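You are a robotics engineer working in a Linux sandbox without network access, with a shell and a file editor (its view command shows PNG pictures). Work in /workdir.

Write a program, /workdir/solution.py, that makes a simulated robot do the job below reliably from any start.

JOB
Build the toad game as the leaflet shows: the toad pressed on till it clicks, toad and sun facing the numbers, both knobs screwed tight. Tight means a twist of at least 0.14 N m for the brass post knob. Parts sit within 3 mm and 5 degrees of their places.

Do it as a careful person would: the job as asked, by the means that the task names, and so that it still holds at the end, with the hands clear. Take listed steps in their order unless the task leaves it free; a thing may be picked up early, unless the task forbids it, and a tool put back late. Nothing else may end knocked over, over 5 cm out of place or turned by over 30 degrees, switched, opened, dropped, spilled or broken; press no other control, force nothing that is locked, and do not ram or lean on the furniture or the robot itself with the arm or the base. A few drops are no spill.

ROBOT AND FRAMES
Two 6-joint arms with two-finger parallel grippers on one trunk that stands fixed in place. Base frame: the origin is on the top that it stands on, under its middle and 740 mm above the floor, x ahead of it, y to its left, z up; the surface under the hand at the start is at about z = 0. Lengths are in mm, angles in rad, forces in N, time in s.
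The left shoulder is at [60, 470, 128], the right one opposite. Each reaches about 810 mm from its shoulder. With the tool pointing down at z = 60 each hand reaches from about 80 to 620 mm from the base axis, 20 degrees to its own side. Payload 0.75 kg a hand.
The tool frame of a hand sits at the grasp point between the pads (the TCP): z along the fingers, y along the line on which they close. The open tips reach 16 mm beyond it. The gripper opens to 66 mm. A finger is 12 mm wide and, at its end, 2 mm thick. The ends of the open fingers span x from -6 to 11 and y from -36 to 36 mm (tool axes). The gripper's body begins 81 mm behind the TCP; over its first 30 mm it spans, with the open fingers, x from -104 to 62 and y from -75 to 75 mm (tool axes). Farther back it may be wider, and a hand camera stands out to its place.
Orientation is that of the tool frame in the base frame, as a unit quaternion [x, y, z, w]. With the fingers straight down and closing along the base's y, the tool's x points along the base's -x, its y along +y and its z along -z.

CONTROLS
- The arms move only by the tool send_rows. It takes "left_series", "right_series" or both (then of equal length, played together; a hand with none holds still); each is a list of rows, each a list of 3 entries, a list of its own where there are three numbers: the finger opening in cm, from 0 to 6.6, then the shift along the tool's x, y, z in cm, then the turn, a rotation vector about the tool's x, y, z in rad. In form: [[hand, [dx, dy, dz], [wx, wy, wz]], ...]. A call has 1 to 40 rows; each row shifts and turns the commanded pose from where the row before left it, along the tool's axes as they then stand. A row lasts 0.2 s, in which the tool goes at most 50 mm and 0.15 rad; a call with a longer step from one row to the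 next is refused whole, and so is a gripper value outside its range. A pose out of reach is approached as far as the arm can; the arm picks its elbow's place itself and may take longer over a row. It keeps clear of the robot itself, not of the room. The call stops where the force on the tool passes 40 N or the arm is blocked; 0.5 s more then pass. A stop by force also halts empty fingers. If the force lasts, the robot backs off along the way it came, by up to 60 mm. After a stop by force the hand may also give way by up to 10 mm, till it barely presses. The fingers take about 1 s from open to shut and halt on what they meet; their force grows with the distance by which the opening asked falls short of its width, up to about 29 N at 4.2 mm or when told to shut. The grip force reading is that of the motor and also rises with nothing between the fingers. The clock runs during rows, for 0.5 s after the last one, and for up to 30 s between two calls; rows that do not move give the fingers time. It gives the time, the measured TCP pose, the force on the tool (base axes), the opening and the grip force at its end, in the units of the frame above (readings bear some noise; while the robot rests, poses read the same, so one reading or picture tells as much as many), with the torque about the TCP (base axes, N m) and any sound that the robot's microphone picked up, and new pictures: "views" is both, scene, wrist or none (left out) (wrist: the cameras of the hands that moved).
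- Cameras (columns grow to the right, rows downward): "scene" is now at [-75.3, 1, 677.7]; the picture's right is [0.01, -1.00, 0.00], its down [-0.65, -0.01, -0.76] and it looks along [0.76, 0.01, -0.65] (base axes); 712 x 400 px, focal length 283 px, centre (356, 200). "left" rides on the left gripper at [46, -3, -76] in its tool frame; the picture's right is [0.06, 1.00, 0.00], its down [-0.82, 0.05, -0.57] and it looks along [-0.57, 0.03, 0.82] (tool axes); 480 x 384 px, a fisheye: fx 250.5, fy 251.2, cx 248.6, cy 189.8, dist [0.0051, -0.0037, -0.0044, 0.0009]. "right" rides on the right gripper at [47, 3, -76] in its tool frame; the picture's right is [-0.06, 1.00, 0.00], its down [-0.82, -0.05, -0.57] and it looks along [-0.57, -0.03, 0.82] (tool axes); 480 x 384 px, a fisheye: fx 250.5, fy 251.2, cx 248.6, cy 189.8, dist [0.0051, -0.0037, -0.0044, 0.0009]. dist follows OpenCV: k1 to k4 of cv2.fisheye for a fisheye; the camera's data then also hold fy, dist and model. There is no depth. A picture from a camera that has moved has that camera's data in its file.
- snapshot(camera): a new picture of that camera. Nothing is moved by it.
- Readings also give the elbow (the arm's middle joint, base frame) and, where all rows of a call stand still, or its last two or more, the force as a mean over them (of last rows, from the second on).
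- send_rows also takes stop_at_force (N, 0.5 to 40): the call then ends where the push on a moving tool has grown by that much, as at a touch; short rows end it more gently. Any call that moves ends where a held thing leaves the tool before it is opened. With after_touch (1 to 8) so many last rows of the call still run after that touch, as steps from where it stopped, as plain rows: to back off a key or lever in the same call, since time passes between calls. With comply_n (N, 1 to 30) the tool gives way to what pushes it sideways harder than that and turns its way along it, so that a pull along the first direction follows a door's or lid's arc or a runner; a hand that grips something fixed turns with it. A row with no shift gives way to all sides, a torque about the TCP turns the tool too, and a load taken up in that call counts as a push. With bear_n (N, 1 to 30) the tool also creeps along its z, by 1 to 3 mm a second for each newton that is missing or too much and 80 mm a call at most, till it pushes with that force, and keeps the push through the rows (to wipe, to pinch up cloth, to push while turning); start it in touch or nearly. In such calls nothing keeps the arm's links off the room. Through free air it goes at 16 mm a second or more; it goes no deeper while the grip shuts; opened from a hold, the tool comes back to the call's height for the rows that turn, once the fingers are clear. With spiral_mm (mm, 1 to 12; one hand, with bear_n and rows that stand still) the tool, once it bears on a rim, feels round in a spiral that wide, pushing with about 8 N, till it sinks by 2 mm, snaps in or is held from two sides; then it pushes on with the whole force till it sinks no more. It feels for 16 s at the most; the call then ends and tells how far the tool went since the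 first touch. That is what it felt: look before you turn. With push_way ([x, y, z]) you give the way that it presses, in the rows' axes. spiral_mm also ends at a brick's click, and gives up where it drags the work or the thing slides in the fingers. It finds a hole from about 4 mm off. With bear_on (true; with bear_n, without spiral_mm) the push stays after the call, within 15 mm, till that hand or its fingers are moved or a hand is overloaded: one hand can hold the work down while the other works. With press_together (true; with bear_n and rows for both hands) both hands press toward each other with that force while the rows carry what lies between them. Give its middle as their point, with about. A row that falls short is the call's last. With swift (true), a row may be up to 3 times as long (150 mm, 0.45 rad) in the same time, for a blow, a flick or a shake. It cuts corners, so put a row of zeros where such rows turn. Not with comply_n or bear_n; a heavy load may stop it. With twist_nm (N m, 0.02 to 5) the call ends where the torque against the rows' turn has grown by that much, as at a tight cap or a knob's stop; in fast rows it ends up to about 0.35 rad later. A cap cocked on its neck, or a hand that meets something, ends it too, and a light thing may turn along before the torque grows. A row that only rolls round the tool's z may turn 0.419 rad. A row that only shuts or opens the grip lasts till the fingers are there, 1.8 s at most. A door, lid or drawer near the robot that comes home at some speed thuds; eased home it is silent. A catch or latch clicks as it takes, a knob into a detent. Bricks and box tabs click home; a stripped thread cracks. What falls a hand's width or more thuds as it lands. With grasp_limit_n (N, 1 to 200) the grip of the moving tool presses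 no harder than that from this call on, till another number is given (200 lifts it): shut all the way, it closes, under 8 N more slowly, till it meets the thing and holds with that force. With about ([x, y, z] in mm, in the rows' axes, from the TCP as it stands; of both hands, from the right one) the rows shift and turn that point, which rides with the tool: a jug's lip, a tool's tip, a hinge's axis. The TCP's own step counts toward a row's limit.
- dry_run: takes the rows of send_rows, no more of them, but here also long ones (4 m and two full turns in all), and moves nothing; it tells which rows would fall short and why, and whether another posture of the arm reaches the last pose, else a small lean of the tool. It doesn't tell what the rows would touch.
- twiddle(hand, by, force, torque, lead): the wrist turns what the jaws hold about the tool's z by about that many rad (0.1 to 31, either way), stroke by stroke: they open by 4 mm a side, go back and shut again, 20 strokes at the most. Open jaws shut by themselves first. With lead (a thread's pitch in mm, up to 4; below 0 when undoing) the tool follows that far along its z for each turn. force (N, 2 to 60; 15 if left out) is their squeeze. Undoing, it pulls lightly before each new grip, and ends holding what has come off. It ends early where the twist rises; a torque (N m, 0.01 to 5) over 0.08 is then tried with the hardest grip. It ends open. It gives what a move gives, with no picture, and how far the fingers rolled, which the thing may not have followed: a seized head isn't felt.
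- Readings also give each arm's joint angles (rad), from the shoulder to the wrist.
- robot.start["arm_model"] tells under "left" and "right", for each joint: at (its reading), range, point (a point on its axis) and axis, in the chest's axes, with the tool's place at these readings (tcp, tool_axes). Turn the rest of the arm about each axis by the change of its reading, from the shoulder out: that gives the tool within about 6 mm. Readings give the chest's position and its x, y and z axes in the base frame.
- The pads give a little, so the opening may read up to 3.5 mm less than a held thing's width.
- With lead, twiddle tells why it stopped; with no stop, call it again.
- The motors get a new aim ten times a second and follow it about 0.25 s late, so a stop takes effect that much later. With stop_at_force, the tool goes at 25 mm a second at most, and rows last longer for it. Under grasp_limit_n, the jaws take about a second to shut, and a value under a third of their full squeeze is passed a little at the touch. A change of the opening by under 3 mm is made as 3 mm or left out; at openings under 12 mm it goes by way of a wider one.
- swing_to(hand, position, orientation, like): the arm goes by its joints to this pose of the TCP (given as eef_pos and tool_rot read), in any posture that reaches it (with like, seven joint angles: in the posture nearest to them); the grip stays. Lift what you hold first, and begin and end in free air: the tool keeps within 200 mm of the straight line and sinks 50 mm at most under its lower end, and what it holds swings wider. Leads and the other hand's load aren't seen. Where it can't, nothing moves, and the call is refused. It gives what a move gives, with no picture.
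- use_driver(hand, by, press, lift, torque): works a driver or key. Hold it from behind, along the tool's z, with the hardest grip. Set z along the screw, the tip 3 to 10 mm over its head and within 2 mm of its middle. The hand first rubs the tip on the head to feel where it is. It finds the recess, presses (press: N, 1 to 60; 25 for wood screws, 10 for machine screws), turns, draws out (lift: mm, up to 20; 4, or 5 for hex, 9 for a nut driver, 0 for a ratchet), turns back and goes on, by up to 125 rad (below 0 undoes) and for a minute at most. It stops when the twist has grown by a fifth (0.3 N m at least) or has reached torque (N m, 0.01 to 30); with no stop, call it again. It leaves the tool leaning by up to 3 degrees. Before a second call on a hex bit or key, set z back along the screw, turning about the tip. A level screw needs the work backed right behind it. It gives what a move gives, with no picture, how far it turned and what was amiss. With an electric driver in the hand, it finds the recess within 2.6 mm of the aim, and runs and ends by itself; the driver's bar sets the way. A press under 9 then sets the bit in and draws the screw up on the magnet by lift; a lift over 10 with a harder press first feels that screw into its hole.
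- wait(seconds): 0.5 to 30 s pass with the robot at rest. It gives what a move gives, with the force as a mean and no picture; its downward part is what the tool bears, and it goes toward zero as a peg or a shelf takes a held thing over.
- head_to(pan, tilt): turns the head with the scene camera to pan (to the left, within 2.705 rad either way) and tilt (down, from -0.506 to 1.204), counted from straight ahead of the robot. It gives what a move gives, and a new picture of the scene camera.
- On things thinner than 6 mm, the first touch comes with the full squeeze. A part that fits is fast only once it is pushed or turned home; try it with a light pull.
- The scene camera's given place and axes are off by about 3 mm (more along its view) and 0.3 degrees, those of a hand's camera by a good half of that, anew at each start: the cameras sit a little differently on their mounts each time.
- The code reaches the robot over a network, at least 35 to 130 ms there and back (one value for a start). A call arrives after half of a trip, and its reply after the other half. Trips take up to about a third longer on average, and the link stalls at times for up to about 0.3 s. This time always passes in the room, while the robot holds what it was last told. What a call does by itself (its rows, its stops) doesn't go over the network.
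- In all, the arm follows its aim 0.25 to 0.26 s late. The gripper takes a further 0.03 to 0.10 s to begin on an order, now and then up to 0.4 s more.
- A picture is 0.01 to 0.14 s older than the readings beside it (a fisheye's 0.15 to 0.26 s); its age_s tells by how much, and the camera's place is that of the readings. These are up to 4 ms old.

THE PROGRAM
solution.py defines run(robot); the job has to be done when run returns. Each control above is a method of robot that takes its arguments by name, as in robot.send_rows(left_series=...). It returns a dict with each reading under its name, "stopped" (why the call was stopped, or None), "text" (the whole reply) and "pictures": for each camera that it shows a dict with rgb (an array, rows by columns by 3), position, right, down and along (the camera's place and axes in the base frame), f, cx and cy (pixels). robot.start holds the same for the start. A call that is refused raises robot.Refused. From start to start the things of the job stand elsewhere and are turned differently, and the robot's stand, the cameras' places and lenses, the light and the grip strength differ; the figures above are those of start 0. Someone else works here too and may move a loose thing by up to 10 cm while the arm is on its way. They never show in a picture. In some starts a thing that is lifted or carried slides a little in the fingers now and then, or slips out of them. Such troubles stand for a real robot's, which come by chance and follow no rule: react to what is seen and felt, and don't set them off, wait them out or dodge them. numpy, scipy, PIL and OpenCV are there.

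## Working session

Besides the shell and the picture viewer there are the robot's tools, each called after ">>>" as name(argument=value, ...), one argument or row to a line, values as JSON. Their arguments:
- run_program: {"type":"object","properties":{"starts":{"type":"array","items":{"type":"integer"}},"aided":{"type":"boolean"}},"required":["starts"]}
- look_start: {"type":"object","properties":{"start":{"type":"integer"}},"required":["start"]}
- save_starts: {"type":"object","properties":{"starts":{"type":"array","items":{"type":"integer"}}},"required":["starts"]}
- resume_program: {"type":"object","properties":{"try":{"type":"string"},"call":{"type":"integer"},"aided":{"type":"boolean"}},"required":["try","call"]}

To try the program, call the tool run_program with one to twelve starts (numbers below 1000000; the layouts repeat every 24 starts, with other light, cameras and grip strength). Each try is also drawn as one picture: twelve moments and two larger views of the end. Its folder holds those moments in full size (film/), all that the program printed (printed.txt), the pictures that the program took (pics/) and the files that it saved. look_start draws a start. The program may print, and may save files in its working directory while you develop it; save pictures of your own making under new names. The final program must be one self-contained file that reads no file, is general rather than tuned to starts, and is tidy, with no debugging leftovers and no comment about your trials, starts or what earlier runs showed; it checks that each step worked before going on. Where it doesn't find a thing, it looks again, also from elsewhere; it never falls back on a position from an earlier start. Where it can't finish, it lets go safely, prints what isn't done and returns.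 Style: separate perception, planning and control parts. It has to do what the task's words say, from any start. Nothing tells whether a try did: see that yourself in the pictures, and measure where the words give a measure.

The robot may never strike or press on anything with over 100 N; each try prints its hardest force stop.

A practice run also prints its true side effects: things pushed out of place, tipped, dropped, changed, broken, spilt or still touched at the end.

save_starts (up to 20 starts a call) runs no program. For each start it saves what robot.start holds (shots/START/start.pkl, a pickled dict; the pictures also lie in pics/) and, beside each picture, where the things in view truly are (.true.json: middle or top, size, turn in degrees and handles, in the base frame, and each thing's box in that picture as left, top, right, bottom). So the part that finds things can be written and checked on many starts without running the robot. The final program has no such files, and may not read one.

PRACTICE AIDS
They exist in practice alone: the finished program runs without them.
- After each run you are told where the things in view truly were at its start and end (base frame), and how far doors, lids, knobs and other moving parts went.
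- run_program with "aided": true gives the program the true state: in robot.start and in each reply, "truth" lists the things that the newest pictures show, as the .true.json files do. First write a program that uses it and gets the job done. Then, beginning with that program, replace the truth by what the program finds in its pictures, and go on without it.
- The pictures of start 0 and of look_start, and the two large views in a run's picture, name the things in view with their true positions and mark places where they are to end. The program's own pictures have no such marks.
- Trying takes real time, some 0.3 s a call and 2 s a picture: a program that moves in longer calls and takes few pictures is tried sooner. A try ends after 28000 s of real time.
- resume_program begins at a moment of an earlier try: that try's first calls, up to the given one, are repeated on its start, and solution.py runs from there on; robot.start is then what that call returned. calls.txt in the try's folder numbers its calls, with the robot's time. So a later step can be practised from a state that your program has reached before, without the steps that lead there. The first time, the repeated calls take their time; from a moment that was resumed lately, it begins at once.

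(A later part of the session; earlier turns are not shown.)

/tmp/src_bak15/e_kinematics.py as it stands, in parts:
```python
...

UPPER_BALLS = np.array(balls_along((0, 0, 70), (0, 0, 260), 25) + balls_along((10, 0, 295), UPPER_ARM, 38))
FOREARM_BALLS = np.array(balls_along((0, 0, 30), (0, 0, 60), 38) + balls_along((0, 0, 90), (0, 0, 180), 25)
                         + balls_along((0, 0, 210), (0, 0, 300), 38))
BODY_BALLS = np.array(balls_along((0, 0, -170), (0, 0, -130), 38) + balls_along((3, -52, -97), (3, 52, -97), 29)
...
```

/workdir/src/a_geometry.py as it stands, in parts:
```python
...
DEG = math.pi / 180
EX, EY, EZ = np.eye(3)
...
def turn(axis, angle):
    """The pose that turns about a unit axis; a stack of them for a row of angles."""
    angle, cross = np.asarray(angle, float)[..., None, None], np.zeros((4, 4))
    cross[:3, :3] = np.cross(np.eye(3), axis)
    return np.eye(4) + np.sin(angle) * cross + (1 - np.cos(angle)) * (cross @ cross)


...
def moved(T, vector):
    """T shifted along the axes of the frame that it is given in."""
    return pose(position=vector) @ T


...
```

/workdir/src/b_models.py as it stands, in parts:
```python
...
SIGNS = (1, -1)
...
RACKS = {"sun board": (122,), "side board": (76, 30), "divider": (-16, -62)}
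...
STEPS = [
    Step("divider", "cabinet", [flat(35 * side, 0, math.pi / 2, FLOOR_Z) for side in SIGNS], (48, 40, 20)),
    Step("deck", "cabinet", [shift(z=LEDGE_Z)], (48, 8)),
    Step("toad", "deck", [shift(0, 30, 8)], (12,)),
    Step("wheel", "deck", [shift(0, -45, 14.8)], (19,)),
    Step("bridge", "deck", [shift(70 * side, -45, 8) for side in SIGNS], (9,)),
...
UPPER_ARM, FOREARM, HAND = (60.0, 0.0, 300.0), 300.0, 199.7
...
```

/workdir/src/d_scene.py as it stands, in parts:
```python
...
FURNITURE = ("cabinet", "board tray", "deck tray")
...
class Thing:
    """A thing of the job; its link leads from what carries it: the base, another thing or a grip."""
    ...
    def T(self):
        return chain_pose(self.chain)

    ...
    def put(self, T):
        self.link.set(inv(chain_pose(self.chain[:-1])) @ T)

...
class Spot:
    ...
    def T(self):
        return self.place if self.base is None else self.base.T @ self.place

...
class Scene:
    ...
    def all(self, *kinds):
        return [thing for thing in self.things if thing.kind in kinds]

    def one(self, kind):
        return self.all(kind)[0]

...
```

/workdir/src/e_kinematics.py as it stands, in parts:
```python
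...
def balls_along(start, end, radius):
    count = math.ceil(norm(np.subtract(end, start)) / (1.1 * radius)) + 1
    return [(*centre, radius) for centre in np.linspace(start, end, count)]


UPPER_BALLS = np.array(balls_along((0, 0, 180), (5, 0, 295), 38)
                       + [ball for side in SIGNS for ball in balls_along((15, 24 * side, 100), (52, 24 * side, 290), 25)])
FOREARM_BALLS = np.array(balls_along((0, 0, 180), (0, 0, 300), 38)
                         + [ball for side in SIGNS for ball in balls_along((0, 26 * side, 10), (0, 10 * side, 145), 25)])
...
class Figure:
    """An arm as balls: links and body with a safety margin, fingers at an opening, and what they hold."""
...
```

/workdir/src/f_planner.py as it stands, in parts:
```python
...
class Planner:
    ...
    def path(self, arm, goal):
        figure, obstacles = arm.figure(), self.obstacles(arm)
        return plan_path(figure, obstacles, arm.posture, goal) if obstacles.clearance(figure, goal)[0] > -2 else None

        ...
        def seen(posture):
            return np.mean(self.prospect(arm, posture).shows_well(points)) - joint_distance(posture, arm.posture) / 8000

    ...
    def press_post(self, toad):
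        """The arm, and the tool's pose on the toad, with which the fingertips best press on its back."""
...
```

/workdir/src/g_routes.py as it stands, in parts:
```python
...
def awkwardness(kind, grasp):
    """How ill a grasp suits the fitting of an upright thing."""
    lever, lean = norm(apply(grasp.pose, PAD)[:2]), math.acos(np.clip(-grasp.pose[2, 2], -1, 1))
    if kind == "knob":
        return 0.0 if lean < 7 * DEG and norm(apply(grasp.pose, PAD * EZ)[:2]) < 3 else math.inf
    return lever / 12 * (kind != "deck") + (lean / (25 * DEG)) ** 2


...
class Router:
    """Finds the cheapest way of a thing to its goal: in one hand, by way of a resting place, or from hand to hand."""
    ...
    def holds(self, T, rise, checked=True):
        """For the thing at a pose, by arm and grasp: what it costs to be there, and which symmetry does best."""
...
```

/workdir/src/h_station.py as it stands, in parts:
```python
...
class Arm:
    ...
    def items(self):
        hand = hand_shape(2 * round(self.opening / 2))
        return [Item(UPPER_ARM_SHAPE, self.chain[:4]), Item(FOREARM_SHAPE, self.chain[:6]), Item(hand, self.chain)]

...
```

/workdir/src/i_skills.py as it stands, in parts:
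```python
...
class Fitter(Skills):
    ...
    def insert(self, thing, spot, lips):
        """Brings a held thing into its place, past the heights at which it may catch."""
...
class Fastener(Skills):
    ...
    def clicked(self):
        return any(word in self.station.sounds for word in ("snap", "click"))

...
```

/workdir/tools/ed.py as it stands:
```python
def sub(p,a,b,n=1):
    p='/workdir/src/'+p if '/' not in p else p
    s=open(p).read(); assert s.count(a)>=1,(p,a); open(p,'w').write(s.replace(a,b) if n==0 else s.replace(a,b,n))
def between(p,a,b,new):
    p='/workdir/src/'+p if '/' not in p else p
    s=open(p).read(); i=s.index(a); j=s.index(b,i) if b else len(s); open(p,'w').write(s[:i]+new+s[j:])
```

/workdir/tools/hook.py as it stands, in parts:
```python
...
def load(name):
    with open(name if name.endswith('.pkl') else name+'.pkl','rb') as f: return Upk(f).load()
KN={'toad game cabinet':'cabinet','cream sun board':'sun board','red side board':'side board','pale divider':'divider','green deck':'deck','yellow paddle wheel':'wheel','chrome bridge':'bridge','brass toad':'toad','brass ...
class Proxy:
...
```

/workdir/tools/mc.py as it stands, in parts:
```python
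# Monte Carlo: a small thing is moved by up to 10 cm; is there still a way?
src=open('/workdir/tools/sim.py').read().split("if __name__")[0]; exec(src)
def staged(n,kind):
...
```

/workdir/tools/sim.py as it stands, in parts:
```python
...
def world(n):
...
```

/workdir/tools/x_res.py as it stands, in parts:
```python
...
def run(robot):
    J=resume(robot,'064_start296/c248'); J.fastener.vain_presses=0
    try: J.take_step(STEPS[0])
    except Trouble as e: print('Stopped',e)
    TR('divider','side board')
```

```bash
cd /workdir; cat > /tmp/a.py <<'E'
exec(open('/workdir/tools/mv.py').read())
out=pickle.load(open('/tmp/leafpts.pkl','rb'))
rows=[]
for d,f,(U,F) in out:
    for k,(pts,B) in enumerate(((U,UPPER_BALLS),(F,FOREARM_BALLS))):
        g=cdist(pts,B[:,:3])-B[:,3]; i,j=np.unravel_index(g.argmin(),g.shape)
        rows.append((g.min(),k,d,f,np.round(pts[i]).astype(int).tolist(),j))
for k in (0,1):
    print('link',k); seen=collections.Counter()
    for r in sorted(r for r in rows if r[1]==k)[:400]:
        seen[r[2]]+=1
        if seen[r[2]]<=2 and r[0]<22: print('%.1f'%r[0],*r[2:])
E
python3 /tmp/a.py; cat /tmp/simA.txt /tmp/simB.txt | grep STOP | sed 's/!!Built in: [a-z ]*\. //g' | cut -c1-330
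```

```text
link 0
-23.2 061_start261 v512.pkl [37, 23, 220] 9
-22.6 061_start261 v521.pkl [36, 23, 220] 9
-21.4 061_start252 v649.pkl [34, -27, 194] 17
-21.3 062_start285 v495.pkl [40, 22, 221] 9
-21.3 061_start258 v234.pkl [40, -27, 219] 18
-21.2 062_start285 v504.pkl [40, 22, 221] 9
-20.8 057_start237 v481.pkl [39, 20, 219] 9
-20.4 062_start282 v250.pkl [42, -27, 218] 18
-20.1 061_start258 v225.pkl [42, -27, 218] 18
-19.9 057_start216 v296.pkl [29, -22, 194] 17
-19.6 061_start252 v668.pkl [37, -28, 193] 17
-19.0 062_start282 v241.pkl [40, -29, 221] 18
-18.9 057_start237 v514.pkl [37, 19, 222] 9
-16.1 057_start216 v194.pkl [27, -24, 189] 17
-11.9 053_start203 v010.pkl [38, -36, 194] 17
-11.8 053_start203 v522.pkl [31, -32, 185] 17
-11.6 062_start275 v655.pkl [36, -35, 172] 16
-11.4 062_start275 v646.pkl [36, -35, 172] 16
-11.4 057_start227 v134.pkl [36, -36, 188] 17
-10.8 057_start227 v069.pkl [35, -35, 186] 17
-7.5 064_start295 v559.pkl [51, -16, 227] 18
-6.0 053_start199 v455.pkl [55, -19, 226] 18
-5.8 064_start295 v545.pkl [53, -15, 227] 18
-4.0 053_start199 v489.pkl [58, -20, 225] 18
-3.3 064_start298 v308.pkl [50, -42, 222] 18
-2.3 064_start298 v300.pkl [52, -42, 222] 18
-1.7 064_start303 v554.pkl [69, 32, 264] 11
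-0.3 061_start250 v295.pkl [53, -42, 226] 18
0.6 061_start250 v286.pkl [55, -42, 225] 18
1.0 062_start264 v681.pkl [40, -48, 172] 16
1.1 062_start264 v672.pkl [40, -48, 172] 16
3.8 064_start297 v423.pkl [62, 44, 251] 10
3.9 053_start212 v213.pkl [59, -51, 282] 21
3.9 053_start212 v274.pkl [59, -51, 282] 21
4.4 064_start297 v385.pkl [62, 45, 251] 10
7.3 057_start231 v083.pkl [76, 37, 261] 11
8.6 057_start231 v444.pkl [80, 26, 261] 11
15.5 061_start255 v493.pkl [87, 28, 259] 11
16.1 064_start303 v348.pkl [62, 62, 258] 11
17.2 053_start192 v010.pkl [50, -62, 189] 17
21.9 062_start286 v026.pkl [72, 59, 231] 10
link 1
-0.8 061_start250 v492.pkl [5, 40, 76] 6
-0.2 061_start250 v506.pkl [6, 40, 76] 6
3.9 064_start298 v070.pkl [27, 23, 120] 8
7.8 053_start212 v285.pkl [25, -46, 5] 10
10.3 053_start212 v274.pkl [18, -48, -11] 10
13.0 064_start303 v554.pkl [32, 45, 2] 4
15.0 053_start199 v529.pkl [30, 42, 170] 0
16.6 064_start297 v070.pkl [40, 28, 92] 7
18.2 057_start231 v444.pkl [42, 35, 7] 4
18.6 053_start203 v405.pkl [1, 69, 6] 4
19.8 064_start295 v559.pkl [44, 33, 35] 5
20.0 064_start297 v567.pkl [45, 32, 13] 4
20.4 064_start295 v483.pkl [45, 34, 11] 4
21.7 057_start231 v546.pkl [41, 34, 125] 8
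0 [430.  11.] pull9/c0 divi:L divi:Rh divi:L !!Trouble: there is no way to bring the divider to its place. divi:L !!Trouble: there is no way to bring the divider to its place. STOP | calls 129 pics 42 t 190 cpu 17 
2 [470. -43.] pull19/c1 pull20/c15 divi:L divi:L divi:Rh deck:R knob:R knob:L views1 toad:R !!Trouble: no hand gets at the toad's back. !!Trouble: no hand gets at the toad's back. STOP | calls 316 pics 112 t 461 cpu 49 
9 [430.  69.] pull11/c0 pull19/c1 divi:L divi:L deck:R !!Trouble: there is no way to bring the deck to its place. deck:R !!Trouble: there is no way to bring the deck to its place. STOP | calls 210 pics 76 t 305 cpu 28 
19 [430. -42.] pull22/c9 pull16/c10 divi:L divi:L !!Trouble: there is no way to bring the divider to its place. divi:L !!Trouble: there is no way to bring the divider to its place. STOP | calls 158 pics 59 t 229 cpu 25 
```

```bash
cd /workdir; pkill -f tools/sim.py; sleep 1; pkill -f "for n in"; pkill -f tools/sim.py; cp /tmp/src_bak15/e_kinematics.py src/e_kinematics.py; cat > /tmp/e.py <<'E'
import sys; sys.path.insert(0,'/workdir/tools')
from ed import sub
sub('e_kinematics.py','''balls_along((10, 0, 295), UPPER_ARM, 38))
''','''balls_along((10, 0, 295), UPPER_ARM, 38)
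                       + [(x, 20 * side, 287, 24) for x in (20, 44, 68) for side in SIGNS])
''')
E
python3 /tmp/e.py; python3 /tmp/a.py | head -24; ps aux | grep sim.py | head
```

```text
link 0
1.3 064_start303 v554.pkl [73, 35, 267] 15
2.1 053_start212 v285.pkl [77, -44, 281] 16
2.4 053_start212 v213.pkl [74, -43, 275] 16
5.2 057_start231 v444.pkl [84, 29, 265] 15
6.6 064_start295 v483.pkl [85, 24, 262] 15
7.3 064_start297 v567.pkl [89, 25, 264] 15
7.9 057_start216 v284.pkl [9, -31, 197] 5
8.1 057_start216 v275.pkl [10, -30, 197] 5
8.2 057_start231 v083.pkl [76, 37, 261] 15
9.7 064_start297 v558.pkl [88, 22, 260] 15
9.8 062_start285 v466.pkl [25, 23, 224] 6
10.2 064_start295 v559.pkl [94, 18, 265] 15
11.0 061_start255 v493.pkl [87, 28, 259] 15
11.3 064_start303 v529.pkl [93, 18, 262] 15
12.5 061_start252 v649.pkl [12, -35, 200] 5
13.5 061_start252 v668.pkl [9, -37, 200] 5
13.7 057_start237 v496.pkl [74, 45, 259] 15
13.7 061_start261 v501.pkl [27, 26, 223] 6
13.8 061_start261 v488.pkl [29, 24, 223] 6
15.4 053_start199 v455.pkl [95, 10, 260] 15
15.5 057_start237 v505.pkl [77, 46, 258] 15
15.8 062_start285 v481.pkl [32, 23, 223] 6
18.1 053_start199 v473.pkl [98, 10, 259] 15
agent    10815  0.0  0.0   4320  2628 ?        S    21:51   0:00 grep sim.py
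```

```bash
cd /workdir; cat > /tmp/simall.sh <<'E'
cd /workdir
(for n in 0 2 4 6 8 10 12 14 16 18 20 22; do python3 tools/sim.py $n; done > /tmp/simA.txt 2>&1) & (for n in 9 19 1 3 5 7 11 13 15 17 21 23; do python3 tools/sim.py $n; done > /tmp/simB.txt 2>&1) & wait
cat /tmp/simA.txt /tmp/simB.txt | sed 's/!!Built in: [a-z ]*\. //g; s/!!The knob stands a twist of 0.30 N m. //g; s/!!The toad has clicked. //' | sort -n | cut -c1-300
E
bash /tmp/simall.sh
```

```text
Still running in the background as job /tmp/bash_jobs.1000/7bfac740f429 (pid 10830).
```

```bash
cat /tmp/bash_jobs.1000/7bfac740f429/stdout
```

```text
0 [430.  11.] pull9/c0 divi:L divi:L divi:Rh deck:R knob:R knob:L views1 toad:R whee:R views1 whee:R brid:L brid:L sun :L side:L side:L side:Rh knob:R knob:L room2.4 | calls 767 pics 217 t 1162 cpu 49 
1 [430. -45.] pull23/c6 pull24/c5 pull14/c0 divi:L divi:L divi:Rh deck:R knob:R knob:L toad:R whee:R brid:L brid:L brid:R sun :L side:L side:L side:Rh knob:R knob:L room2.3 | calls 847 pics 253 t 1299 cpu 52 
2 [470. -43.] pull19/c1 pull12/c9 pull14/c15 divi:L divi:L divi:Rh deck:R knob:R knob:L toad:R whee:R brid:L brid:L brid:R sun :L side:L side:L side:Rh knob:L room2.5 knob:R | calls 830 pics 245 t 1248 cpu 74 
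3 [430. -44.] pull13/c0 divi:L divi:L divi:Rh deck:R knob:R knob:L toad:R whee:R brid:L brid:L brid:R sun :L side:L side:L side:Rh knob:L room2.3 knob:R | calls 775 pics 221 t 1182 cpu 53 
4 [440.  55.] pull24/c7 pull24/c3 pull13/c0 divi:L divi:L deck:R knob:R knob:L toad:R whee:R whee:L brid:L brid:L sun :L side:L side:L side:Rh knob:L knob:R | calls 830 pics 249 t 1247 cpu 61 
5 [430.  56.] pull5/c0 divi:L divi:L deck:R knob:R knob:L toad:R whee:R brid:L brid:L sun :L side:L side:L side:Rh knob:L knob:R | calls 737 pics 210 t 1101 cpu 49 
6 [430.  60.] pull20/c14 pull7/c0 divi:L divi:L deck:R knob:R knob:L toad:R whee:R whee:L brid:L brid:L sun :L side:L side:L side:Rh knob:L knob:R | calls 793 pics 230 t 1185 cpu 63 
7 [430.  12.] pull16/c16 pull16/c23 divi:L divi:L deck:R knob:R knob:L toad:R whee:R brid:L brid:L sun :L side:L side:L side:Rh knob:R knob:L | calls 769 pics 227 t 1158 cpu 41 
8 [430. -45.] pull21/c6 pull13/c6 divi:L divi:L divi:Rh deck:R knob:R knob:L views1 toad:R whee:R brid:L brid:L brid:R sun :L side:L side:L side:Rh knob:L room2.4 | calls 694 pics 213 t 1058 cpu 60 
9 [430.  69.] pull11/c0 pull19/c1 divi:L divi:L deck:R knob:R knob:L toad:R whee:R whee:L brid:L brid:L sun :L side:L side:L side:Rh knob:L knob:R | calls 797 pics 232 t 1236 cpu 58 
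10 [430.  50.] pull14/c22 pull20/c29 divi:L divi:L deck:R knob:R knob:L views1 toad:R whee:R brid:L brid:L sun :L side:L side:L side:Rh knob:L knob:R | calls 775 pics 228 t 1159 cpu 50 
11 [430.  12.] divi:L divi:L divi:Rh deck:R knob:R knob:L views1 toad:R whee:R views1 whee:R brid:L brid:L sun :L side:L side:L side:Rh knob:R knob:L room2.4 | calls 746 pics 210 t 1139 cpu 50 
12 [430.   6.] pull6/c0 divi:L divi:L divi:Rh deck:R knob:R knob:L views1 toad:R whee:R brid:L brid:L sun :L side:L side:L side:Rh knob:R knob:L room2.4 | calls 747 pics 213 t 1159 cpu 51 
13 [430. -44.] pull24/c7 pull7/c0 divi:L divi:L divi:Rh deck:R knob:R knob:L toad:R whee:R brid:L brid:L brid:R sun :L side:L side:L side:Rh knob:L room2.4 knob:R | calls 806 pics 234 t 1228 cpu 50 
14 [430. -43.] pull29/c2 pull7/c0 divi:L divi:L divi:Rh deck:R knob:R knob:L views1 toad:R whee:R brid:L brid:L brid:R sun :L side:L side:L side:Rh knob:R knob:L room2.4 | calls 806 pics 235 t 1209 cpu 52 
15 [430.  54.] pull19/c6 pull8/c0 divi:L divi:L deck:R knob:R knob:L toad:R whee:R whee:L brid:L brid:L sun :L side:L side:L side:Rh knob:L knob:R | calls 792 pics 230 t 1195 cpu 67 
16 [430.  76.] pull25/c0 pull10/c0 divi:L divi:L deck:R knob:R knob:L views1 toad:R whee:R whee:L brid:L brid:L sun :L side:L side:L side:Rh knob:L knob:R | calls 787 pics 233 t 1149 cpu 65 
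17 [430. -50.] pull18/c8 pull18/c3 divi:L divi:L divi:Rh deck:R knob:R knob:L toad:R whee:R brid:L brid:L brid:R sun :L side:L side:L side:Rh knob:R knob:L | calls 817 pics 238 t 1287 cpu 82 
18 [430.  40.] pull15/c0 divi:L divi:L deck:R knob:R knob:L toad:R whee:R brid:L brid:L sun :L side:L side:L side:Rh knob:L knob:R | calls 743 pics 216 t 1117 cpu 46 
19 [430. -42.] pull25/c10 pull13/c9 divi:L divi:L divi:Rh deck:R knob:R knob:L toad:R brid:L brid:L brid:R sun :L side:L side:L side:Rh knob:L knob:R | calls 777 pics 223 t 1181 cpu 57 
20 [430.  -4.] pull20/c18 pull15/c23 divi:L divi:L divi:Rh deck:R knob:R knob:L toad:R whee:R brid:L brid:L sun :L side:L side:L side:Rh knob:R knob:L | calls 788 pics 231 t 1210 cpu 44 
21 [430.  13.] pull28/c8 pull6/c1 divi:L divi:L deck:R knob:R knob:L toad:R whee:R brid:L brid:L sun :L side:L side:L side:Rh knob:L room2.5 knob:R | calls 770 pics 229 t 1152 cpu 46 
22 [430. -45.] pull6/c0 divi:L divi:L divi:Rh deck:R knob:R knob:L toad:R whee:R brid:L brid:L brid:R sun :L side:L side:L side:Rh knob:R knob:L room2.3 | calls 778 pics 219 t 1234 cpu 88 
23 [430. -42.] pull20/c1 pull8/c0 divi:L divi:L divi:Rh deck:R knob:R knob:L toad:R whee:R brid:L brid:L brid:R sun :L side:L side:L side:Rh knob:L room2.4 knob:R | calls 807 pics 232 t 1236 cpu 54 
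```

```bash
cd /workdir; cat > /tmp/a.py <<'E'
import sys,os
_a=sys.argv; sys.argv=['x']; __name__='m'
exec(open('/workdir/tools/sim.py').read())
for n in map(int,_a[1:]):
    J,R=world(n); sc=J.scene; cab=sc.one('cabinet'); res={}
    things0=list(sc.things)
    for dx,dy,da in ((0,0,0),(8,0,3.5),(-8,0,-3.5),(0,8,-3.5),(0,-8,3.5),(-8,0,3.5),(8,0,-3.5)):
        cab.put(moved(J.site@turn(EZ,da*DEG),(dx,dy,0))); sc.things=[t for t in things0 if t.kind in FURNITURE+('leaflet',) or t.kind in('sun board','side board')]
        for st in STEPS:
            base=sc.one(st.base)
            for k,pl in enumerate(st.places):
                th=Thing(st.kind,base.T@pl); best=0
                if st.kind in RACKS and sc.all(st.kind) and not sc.all(st.kind)[0].link.pinned: sc.things.remove(sc.all(st.kind)[0])
                for m in (16,12,8,4):
                    Figure.LINK_MARGIN=m
                    r=Router(J.planner,th); e,_=r.holds(base.T@pl,st.lips[0]+15); e=e+[awkwardness(st.kind,g) for g in r.grasps]+r.takes
                    if np.isfinite(e).any(): best=m; break
                if best<16: res.setdefault(st.kind+str(k),[]).append((best,(dx,dy,da)))
                th.link.pinned=True; sc.things.append(th)
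                if st.kind=='toad':
                    best=0
                    for m in (16,12,8,4):
                        Figure.LINK_MARGIN=m
                        try: J.planner.press_post(th); best=m; break
                        except Trouble: pass
                    if best<16: res.setdefault('press',[]).append((best,(dx,dy,da)))
    Figure.LINK_MARGIN=8
    builtins.print(n,np.round(J.site[:2,3]),'leaflet',np.round(sc.one('leaflet').T[:2,3]),{k:[b for b,_ in v] for k,v in res.items()},flush=True)
E
(python3 /tmp/a.py 0 2 4 6 8 10 12 14 16 18 20 22 > /tmp/oA.txt 2>&1 &  python3 /tmp/a.py 1 3 5 7 9 11 13 15 17 19 21 23 > /tmp/oB.txt 2>&1; wait); sort -n /tmp/oA.txt /tmp/oB.txt
```

```text
0 [430.  11.] leaflet [171. 116.] {}
1 [430. -45.] leaflet [194. -53.] {}
2 [470. -43.] leaflet [ 226. -128.] {}
3 [430. -44.] leaflet [202. -52.] {}
4 [440.  55.] leaflet [195.  38.] {}
5 [430.  56.] leaflet [211.  11.] {}
6 [430.  60.] leaflet [191.  23.] {}
7 [430.  12.] leaflet [201. -95.] {}
8 [430. -45.] leaflet [163. -29.] {}
9 [430.  69.] leaflet [194. -55.] {}
10 [430.  50.] leaflet [200.  82.] {}
11 [430.  12.] leaflet [174. 124.] {}
12 [430.   6.] leaflet [185. 119.] {}
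13 [430. -44.] leaflet [196.  -2.] {}
14 [430. -43.] leaflet [181. -12.] {}
15 [430.  54.] leaflet [200. -38.] {}
16 [430.  76.] leaflet [198.  65.] {}
17 [430. -50.] leaflet [182. -37.] {}
18 [430.  40.] leaflet [196.  96.] {}
19 [430. -42.] leaflet [ 188. -158.] {'press': [12, 12], 'divider1': [12, 12]}
20 [430.  -4.] leaflet [187.   9.] {}
21 [430.  13.] leaflet [182. -92.] {}
22 [430. -45.] leaflet [200. -68.] {}
23 [430. -42.] leaflet [197.  -9.] {}
```

```bash
cd /workdir; diff -r /tmp/src_bak15 src | head -80; ps aux | grep -c "sim.py"; sed -n 150,374p src/d_scene.py
```

```text
diff -r /tmp/src_bak15/d_scene.py src/d_scene.py
35c35
<         if thing.kind in RACKS and abs(T[1, 1]) > 0.9:
---
>         if thing.kind in RACKS and abs(T[1, 1]) > 0.8:
diff -r /tmp/src_bak15/e_kinematics.py src/e_kinematics.py
9c9,10
< UPPER_BALLS = np.array(balls_along((0, 0, 70), (0, 0, 260), 25) + balls_along((10, 0, 295), UPPER_ARM, 38))
---
> UPPER_BALLS = np.array(balls_along((0, 0, 70), (0, 0, 260), 25) + balls_along((10, 0, 295), UPPER_ARM, 38)
>                        + [(x, 20 * side, 287, 24) for x in (20, 44, 68) for side in SIGNS])
diff -r /tmp/src_bak15/g_routes.py src/g_routes.py
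74c74,77
<     """Many grasps for a thing in a tight spot: a little off the usual ones, and with the fingers less open."""
---
>     """Many grasps for a thing in a tight spot: a little off the usual ones, and with the fingers less open.
> 
>     A leaning board may also be taken aslant to its faces, for the fingers set it straight as they shut.
>     """
77d79
<         step = random.uniform((-2, 0, -3.5, -0.14, -0.26, -0.14), (2, 0, 0, 0.14, 0.26, 0.14))
79c81,84
<         grasps.append(Grasp(T @ shift(*PAD) @ step_pose(step) @ shift(*-PAD), width, min(width + 10, gape), cost + 8 * norm(step[[3, 5]])))
---
>         slant = 0.56 if kind in RACKS and width < 10 else 0.14
>         step = random.uniform((-2, 0, -3.5, -slant, -0.26, -0.14), (2, 0, 0, slant, 0.26, 0.14))
>         gape = min(width + 10, gape) if abs(step[3]) < 0.15 else gape + 2
>         grasps.append(Grasp(T @ shift(*PAD) @ step_pose(step) @ shift(*-PAD), width, gape, cost + 12 * norm(step[[3, 5]])))
232c237
<         """The cheapest hold on a thing that lies about, wherever it may lead."""
---
>         """The cheapest hold on a thing that lies about, wherever it may lead; None if there is none."""
235,237c240
<         if costs[a, g] == np.inf:
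<             raise Trouble(f"no hand gets at the {self.thing.kind}")
<         return self.hold(a, g, symmetries[a, g])
---
>         return self.hold(a, g, symmetries[a, g]) if costs[a, g] < np.inf else None
diff -r /tmp/src_bak15/i_skills.py src/i_skills.py
431a432,433
>                 if hold is None:
>                     raise self.miss(thing, "lies where no hand gets at it")
1
    """What is known of the things on the table."""

    def __init__(self):
        self.things = []

    def all(self, *kinds):
        return [thing for thing in self.things if thing.kind in kinds]

    def one(self, kind):
        return self.all(kind)[0]

    def forget(self, thing):
        """Takes a thing as lost; its pose stays that at which it was last."""
        thing.pass_to(None, RESTING)
        self.things = [other for other in self.things if other is not thing]

    def balance(self, view):
        """Takes the colour of the bare table as the picture's white, if enough of it shows."""
        points = grid_poses((100, 690), (-560, 560), 16)[:, :3, 3] + 0.5 * EZ
        colours = lookup(view.picture.rgb, view.pixels(points[view.in_sight(points)])).astype(float) + 2
        red, blue = np.log(colours[:, 0] / colours[:, 1]), np.log(colours[:, 2] / colours[:, 1])
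        colours = colours[(np.abs(red - 0.11) < 0.14) & (np.abs(blue + 0.22) < 0.14) & (colours[:, 1] > 80)]
        if len(colours) >= 25:
            view.picture.white = np.median(colours / colours[:, 1:2], axis=0) * np.percentile(colours[:, 1], 60)

    @staticmethod
    def evidence(views, thing):
        """How well the views bear out a thing's pose: the shares of its edges and of its colours."""
        matches = [EdgeMatch(view, thing) for view in views]
        for match in matches:
            match.seek(2)
        shares, areas = np.transpose([view.colour_share(thing) for view in views])
        plain = thing.kind in ("leaflet", "board tray", "deck tray")
        bore = np.sign(sum(view.bore_shows(thing) for view in views)) if thing.kind == "knob" else 0
        return support(matches), 1.0 if plain else shares @ areas / (areas.sum() + 5) * (1 + 0.7 * bore)

    def locate(self, thing, views, poses, looseness=FLAT, keep=4, least_shown=0.0, **options):
        """Puts a thing at the best of many poses (base frame) at which enough of it shows; returns the evidence for it."""
        for view in views:
            view.items = view.others(thing) + [thing.as_now()]
        trials = []
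        for T in best_poses(views, thing, poses, keep, **options):
            thing.put(T)
            fit([(view, thing) for view in views], {thing.link: looseness}, COARSE_FIT[1:])
            thing.link.accept(looseness)
            shown = not least_shown or any(view.share_shown(thing) > least_shown for view in views)
            alone = all(norm(other.middle - thing.middle) > 12 for other in self.all(thing.kind) if other is not thing)
            trials.append((self.evidence(views, thing) if shown and alone else (0, 0), thing.link.home))
        evidence, T = max(trials, key=lambda trial: merit(trial[0]))
        thing.link.set(T)
        return evidence

    def find_in_hand(self, thing, views):
        """Finds a thing that may have slid or turned in the fingers: a little, by much, or also out of their plane."""
        start = thing.link.T
        trials = [(self.evidence(views, thing)[0] + 0.08, start)]
        for mm, deg, step, twist in ((12, 30, 3, 0), (30, 90, 3, 0), (9, 30, 6, 42))[:2 + (thing.kind in SMALL)]:
            spins = turns(EZ, 7 * deg / 30, -deg, deg) if thing.kind == "toad" and not twist else np.eye(4)
            slides = combos(slide(EX, span(-mm, mm, 3)), slide(EZ, span(-mm, mm, 3)), turns(EY, step, -deg, deg),
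                            turns(EX, 7, -twist, twist), turns(EZ, 14, -twist, twist))
            edges, _ = self.locate(thing, views, combos(chain_pose(thing.carrier.chain), slides, start, spins), (1.5, 2.0))
            trials.append((edges, thing.link.T))
            if max(trial[0] for trial in trials) > 0.66:
                break
        best = max(trials, key=lambda trial: trial[0])[1]
        thing.link.set(best)
        if best is not start:
            thing.carrier.square_up(thing)

    def find_close_by(self, thing, views):
        """Finds a small thing that may lie a little otherwise than thought, or on another of its sides."""
        shape, middle, start = thing.shape, thing.middle, thing.T
        near = combos(grid_poses((-15, 15), (-15, 15), 3), start, shift(*shape.centre), turns(EZ, 6, -18, 18), shift(*-shape.centre))
        spots = combos(grid_poses((-18, 18), (-18, 18), 3), shift(*middle[:2], self.ground(middle[None])[0][0]))
        trials = [(merit(self.evidence(views, thing)) + 0.04, start)]
        trials.append((merit(self.locate(thing, views, near, RESTING)), thing.T))
        for stance in shape.stances():
            poses = combos(spots, shape.laid(combos(turns(EZ, 10), stance)))
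            trials.append((merit(self.locate(thing, views, poses, RESTING, keep=2, least_shown=0.45)) - 0.04, thing.T))
        best = max(trials, key=lambda trial: trial[0])[1]
        thing.put(best)
        if best is not start:
            self.set_down(thing)

    def find_near(self, thing, view):
        """Finds a large thing again that may have been moved: a little, or else by much; returns whether it was found."""
        start = thing.T
        for mm, deg, step in ((30, 15, 6), (130, 70, 8)):
            if self.locate(thing, [view], combos(start, grid_poses((-mm, mm), (-mm, mm), step), turns(EZ, step / 2, -deg, deg)))[0] > 0.55:
                return True
        thing.put(start)
        return False

    def ground(self, points):
        """The height of the flat surface that lies on top at each point, and the thing that it belongs to."""
        heights, owners = np.zeros(len(points)), np.full(len(points), None)
        for thing in self.all(*FURNITURE, "deck"):
            local, slab = apply(inv(thing.T), points), thing.shape.solids[0].corners
            top = thing.T[2, 3] + slab[:, 2].max()
            over = np.all(np.abs(local[:, :2]) < slab[:, :2].max(0), axis=1) & (heights < top) & (not thing.held)
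            heights[over], owners[over] = top, thing
        return heights, owners

    def spots(self, xs, ys, step):
        """Points of the ground within a rectangle on which nothing known stands, and the leaflet does not lie."""
        points = grid_poses(xs, ys, step)[:, :3, 3]
        points[:, 2] = self.ground(points)[0]
        for thing in self.things:
            height, room = (0, 18) if thing.kind == "leaflet" else (9, 2)
            points = points[thing.shape.depth(apply(inv(thing.T), points + height * EZ)) > room]
        return points

    def perches(self, thing):
        """Poses off the ground in which a lost thing may be: about where it was last, or in or on its places."""
        step, centre = next(step for step in STEPS if step.kind == thing.kind), thing.shape.centre
        seeds = np.vstack([thing.T[None], combos(self.one(step.base).T, step.places, slide(EZ, span(0, step.lips[0], 4)))])
        return combos(grid_poses((-12, 12), (-12, 12), 6), seeds, shift(*centre), turns(EX, 8, -24, 24), turns(EY, 6, -18, 18),
                      turns(EZ, 6, -12, 12), shift(*-centre))

    def search(self, thing, views, spots, fallen):
        """Looks for a thing at many spots, in each way that it may lie; if it is found, it joins the scene."""
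        colour = collections.Counter(thing.shape.skin_colour).most_common(1)[0][0]
        middles, hints, last = spots + min(thing.shape.centre[2], 12) * EZ, np.zeros(len(spots)), thing.T
        for view in views:
            near = cv2.dilate(view.picture.colour_map(colour), np.ones((25, 25) if thing.kind == "bridge" else (7, 7), np.uint8))
            hints += lookup(near, view.pixels(middles)) * view.in_sight(middles)
        lies = lies_of(thing.kind, fallen)
        spots = spots[np.argsort(-hints)[:min(np.sum(hints > 0.4), 600000 // len(lies))]]
        searches = [(combos([pose(position=spot) for spot in spots], lies), dict(keep=20, cell=60))][:len(spots)]
        trials = []
        for poses, options in searches + ([(self.perches(thing), dict(keep=8))] if fallen else []):
            edges, colours = self.locate(thing, views, poses, RESTING, least_shown=0.45, **options)
            trials += [(merit((edges, colours)), thing.T)] if edges > 0.62 and colours > 0.45 else []
        thing.put(max(trials, key=lambda trial: trial[0])[1] if trials else last)
        if trials:
            if thing.kind == "bridge" or fallen and thing.kind in SMALL:
                self.find_close_by(thing, views)
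            self.set_down(thing)
            self.things.append(thing)
        for view in views:
            view.items = view.others(thing) + ([thing] if trials else [])
        return bool(trials)

    def set_down(self, thing):
        """Lets a thing rest on what lies under it: quite flat, if it nearly is."""
        thing.put(min(thing.T @ thing.shape.symmetries, key=tilt_of))
        heights, owners = self.ground(thing.middle[None])
        level = tilt_of(thing.T) < 3 * DEG and abs(thing.T[2, 3] - heights[0]) < 2.5
        if level:
            thing.put(flat(*thing.T[:2, 3], yaw_of(thing.T), heights[0]))
        thing.pass_to(owners[0], SETTLED if level else LEANING)

    def find_large_things(self, view):
        """Finds the cabinet, the deck, the trays and the leaflet in a view of the whole table."""
        def find(kind, *factors):
            thing = Thing(kind)
            edges, colours = self.locate(thing, [view], combos(*factors), keep=6)
            if edges < 0.55 or colours < 0.35:
                raise Trouble(f"the {kind} was not found")
            self.things.append(thing)
            return thing

        self.things = []
        find("cabinet", grid_poses((380, 640), (-160, 160), 9), turns(EZ, 5))
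        deck = find("deck", grid_poses((360, 600), (-450, -150), 8), turns(EZ, 5), shift(z=DECK_REST_Z))
        tray = find("deck tray", deck.T, grid_poses((-12, 12), (-68, -32), 4), turns(EZ, 2, -6, 6), shift(z=-DECK_REST_Z))
        deck.pass_to(tray, SETTLED)
        find("leaflet", grid_poses((130, 260), (-220, 220), 7), turns(EZ, 3, 60, 120))
        tray = find("full board tray", grid_poses((420, 600), (180, 440), 7), turns(EZ, 4, 40, 140))
        tray.kind, tray.shape = "board tray", SHAPES["board tray"]
        boards = [Thing(kind, shift(0, y, TRAY_Z), tray) for kind, ys in RACKS.items() for y in ys]
        self.things += boards
        view.items += boards

    @staticmethod
    def orient(view, landmark, link, reach_deg):
        """Turns a link of the view's camera, which may be off by some degrees, till a landmark fits."""
        camera, start, trials = view.T, link.T, []
        pan, roll = span(-reach_deg, reach_deg, 0.6) * DEG, span(-reach_deg, reach_deg, 1.5) * DEG
        poses = combos(camera, turn(EX, pan), turn(EY, pan), turn(EZ, roll), inv(camera) @ landmark.T)
        before = chain_pose(view.chain[:view.chain.index(link)])
        for T in best_poses([view], landmark, poses, keep=4, blur=2.2):
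            link.T = inv(before) @ landmark.T @ inv(T) @ before @ start
            trials.append((support(fit([(view, landmark)], {link: (15, reach_deg)}, COARSE_FIT)), link.T))
            link.T = start
        quality, link.T = max(trials, key=lambda trial: trial[0])
        return quality

    def align(self, view, link):
        """Shifts a link of the view's camera, which may be off by a centimetre, till the thing that shows most fits, with all on it."""
        groups, extents = collections.defaultdict(list), collections.Counter()
        for _, thing in self.sightings([view]):
            if not thing.held:
                groups[thing.chain[0]].append((view, thing))
                extents[thing.chain[0]] += view.edges(thing)[1].sum()
        if max(extents.values(), default=0) < 600:
            return
        offsets, trials = [*7 * np.eye(3), *-7 * np.eye(3), *itertools.product((4.5, -4.5), repeat=3)], []
        for link.T in [link.T, np.eye(4), *(shift(*offset) for offset in offsets)]:
            trials.append((support(fit(groups[max(extents, key=extents.get)], view.free, COARSE_FIT)) + 0.04 * (not trials), link.T))
            if trials[-1][0] > 0.83:
                break
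        link.T = max(trials, key=lambda trial: trial[0])[1]

    def sightings(self, views, reach=520):
        """The pairs of a view and a thing that lies near enough before its camera."""
        pairs = []
        for view in views:
            for thing in (item for item in view.items if isinstance(item, Thing) and item.kind != "leaflet"):
                local = apply(inv(view.T), thing.middle)
                near = view.picture.lens is None or norm(local) < min(reach, 12 * thing.shape.radius)
                if near and local[2] > -thing.shape.radius:
                    pairs.append((view, thing))
        return pairs

    def refine(self, views, spreads=FINE_FIT, loose=()):
        """Fits the cameras and the things in sight to the views; `loose` frees more links, or frees them more."""
        sightings, free = self.sightings(views), {}
        for owner in [*views, *(thing for _, thing in sightings)]:
            free.update(owner.free)
        matches = fit(sightings, {**free, **dict(loose)}, spreads)
        for _, thing in sightings:
            for link, looseness in thing.free.items():
                link.accept(looseness)
        return matches
```

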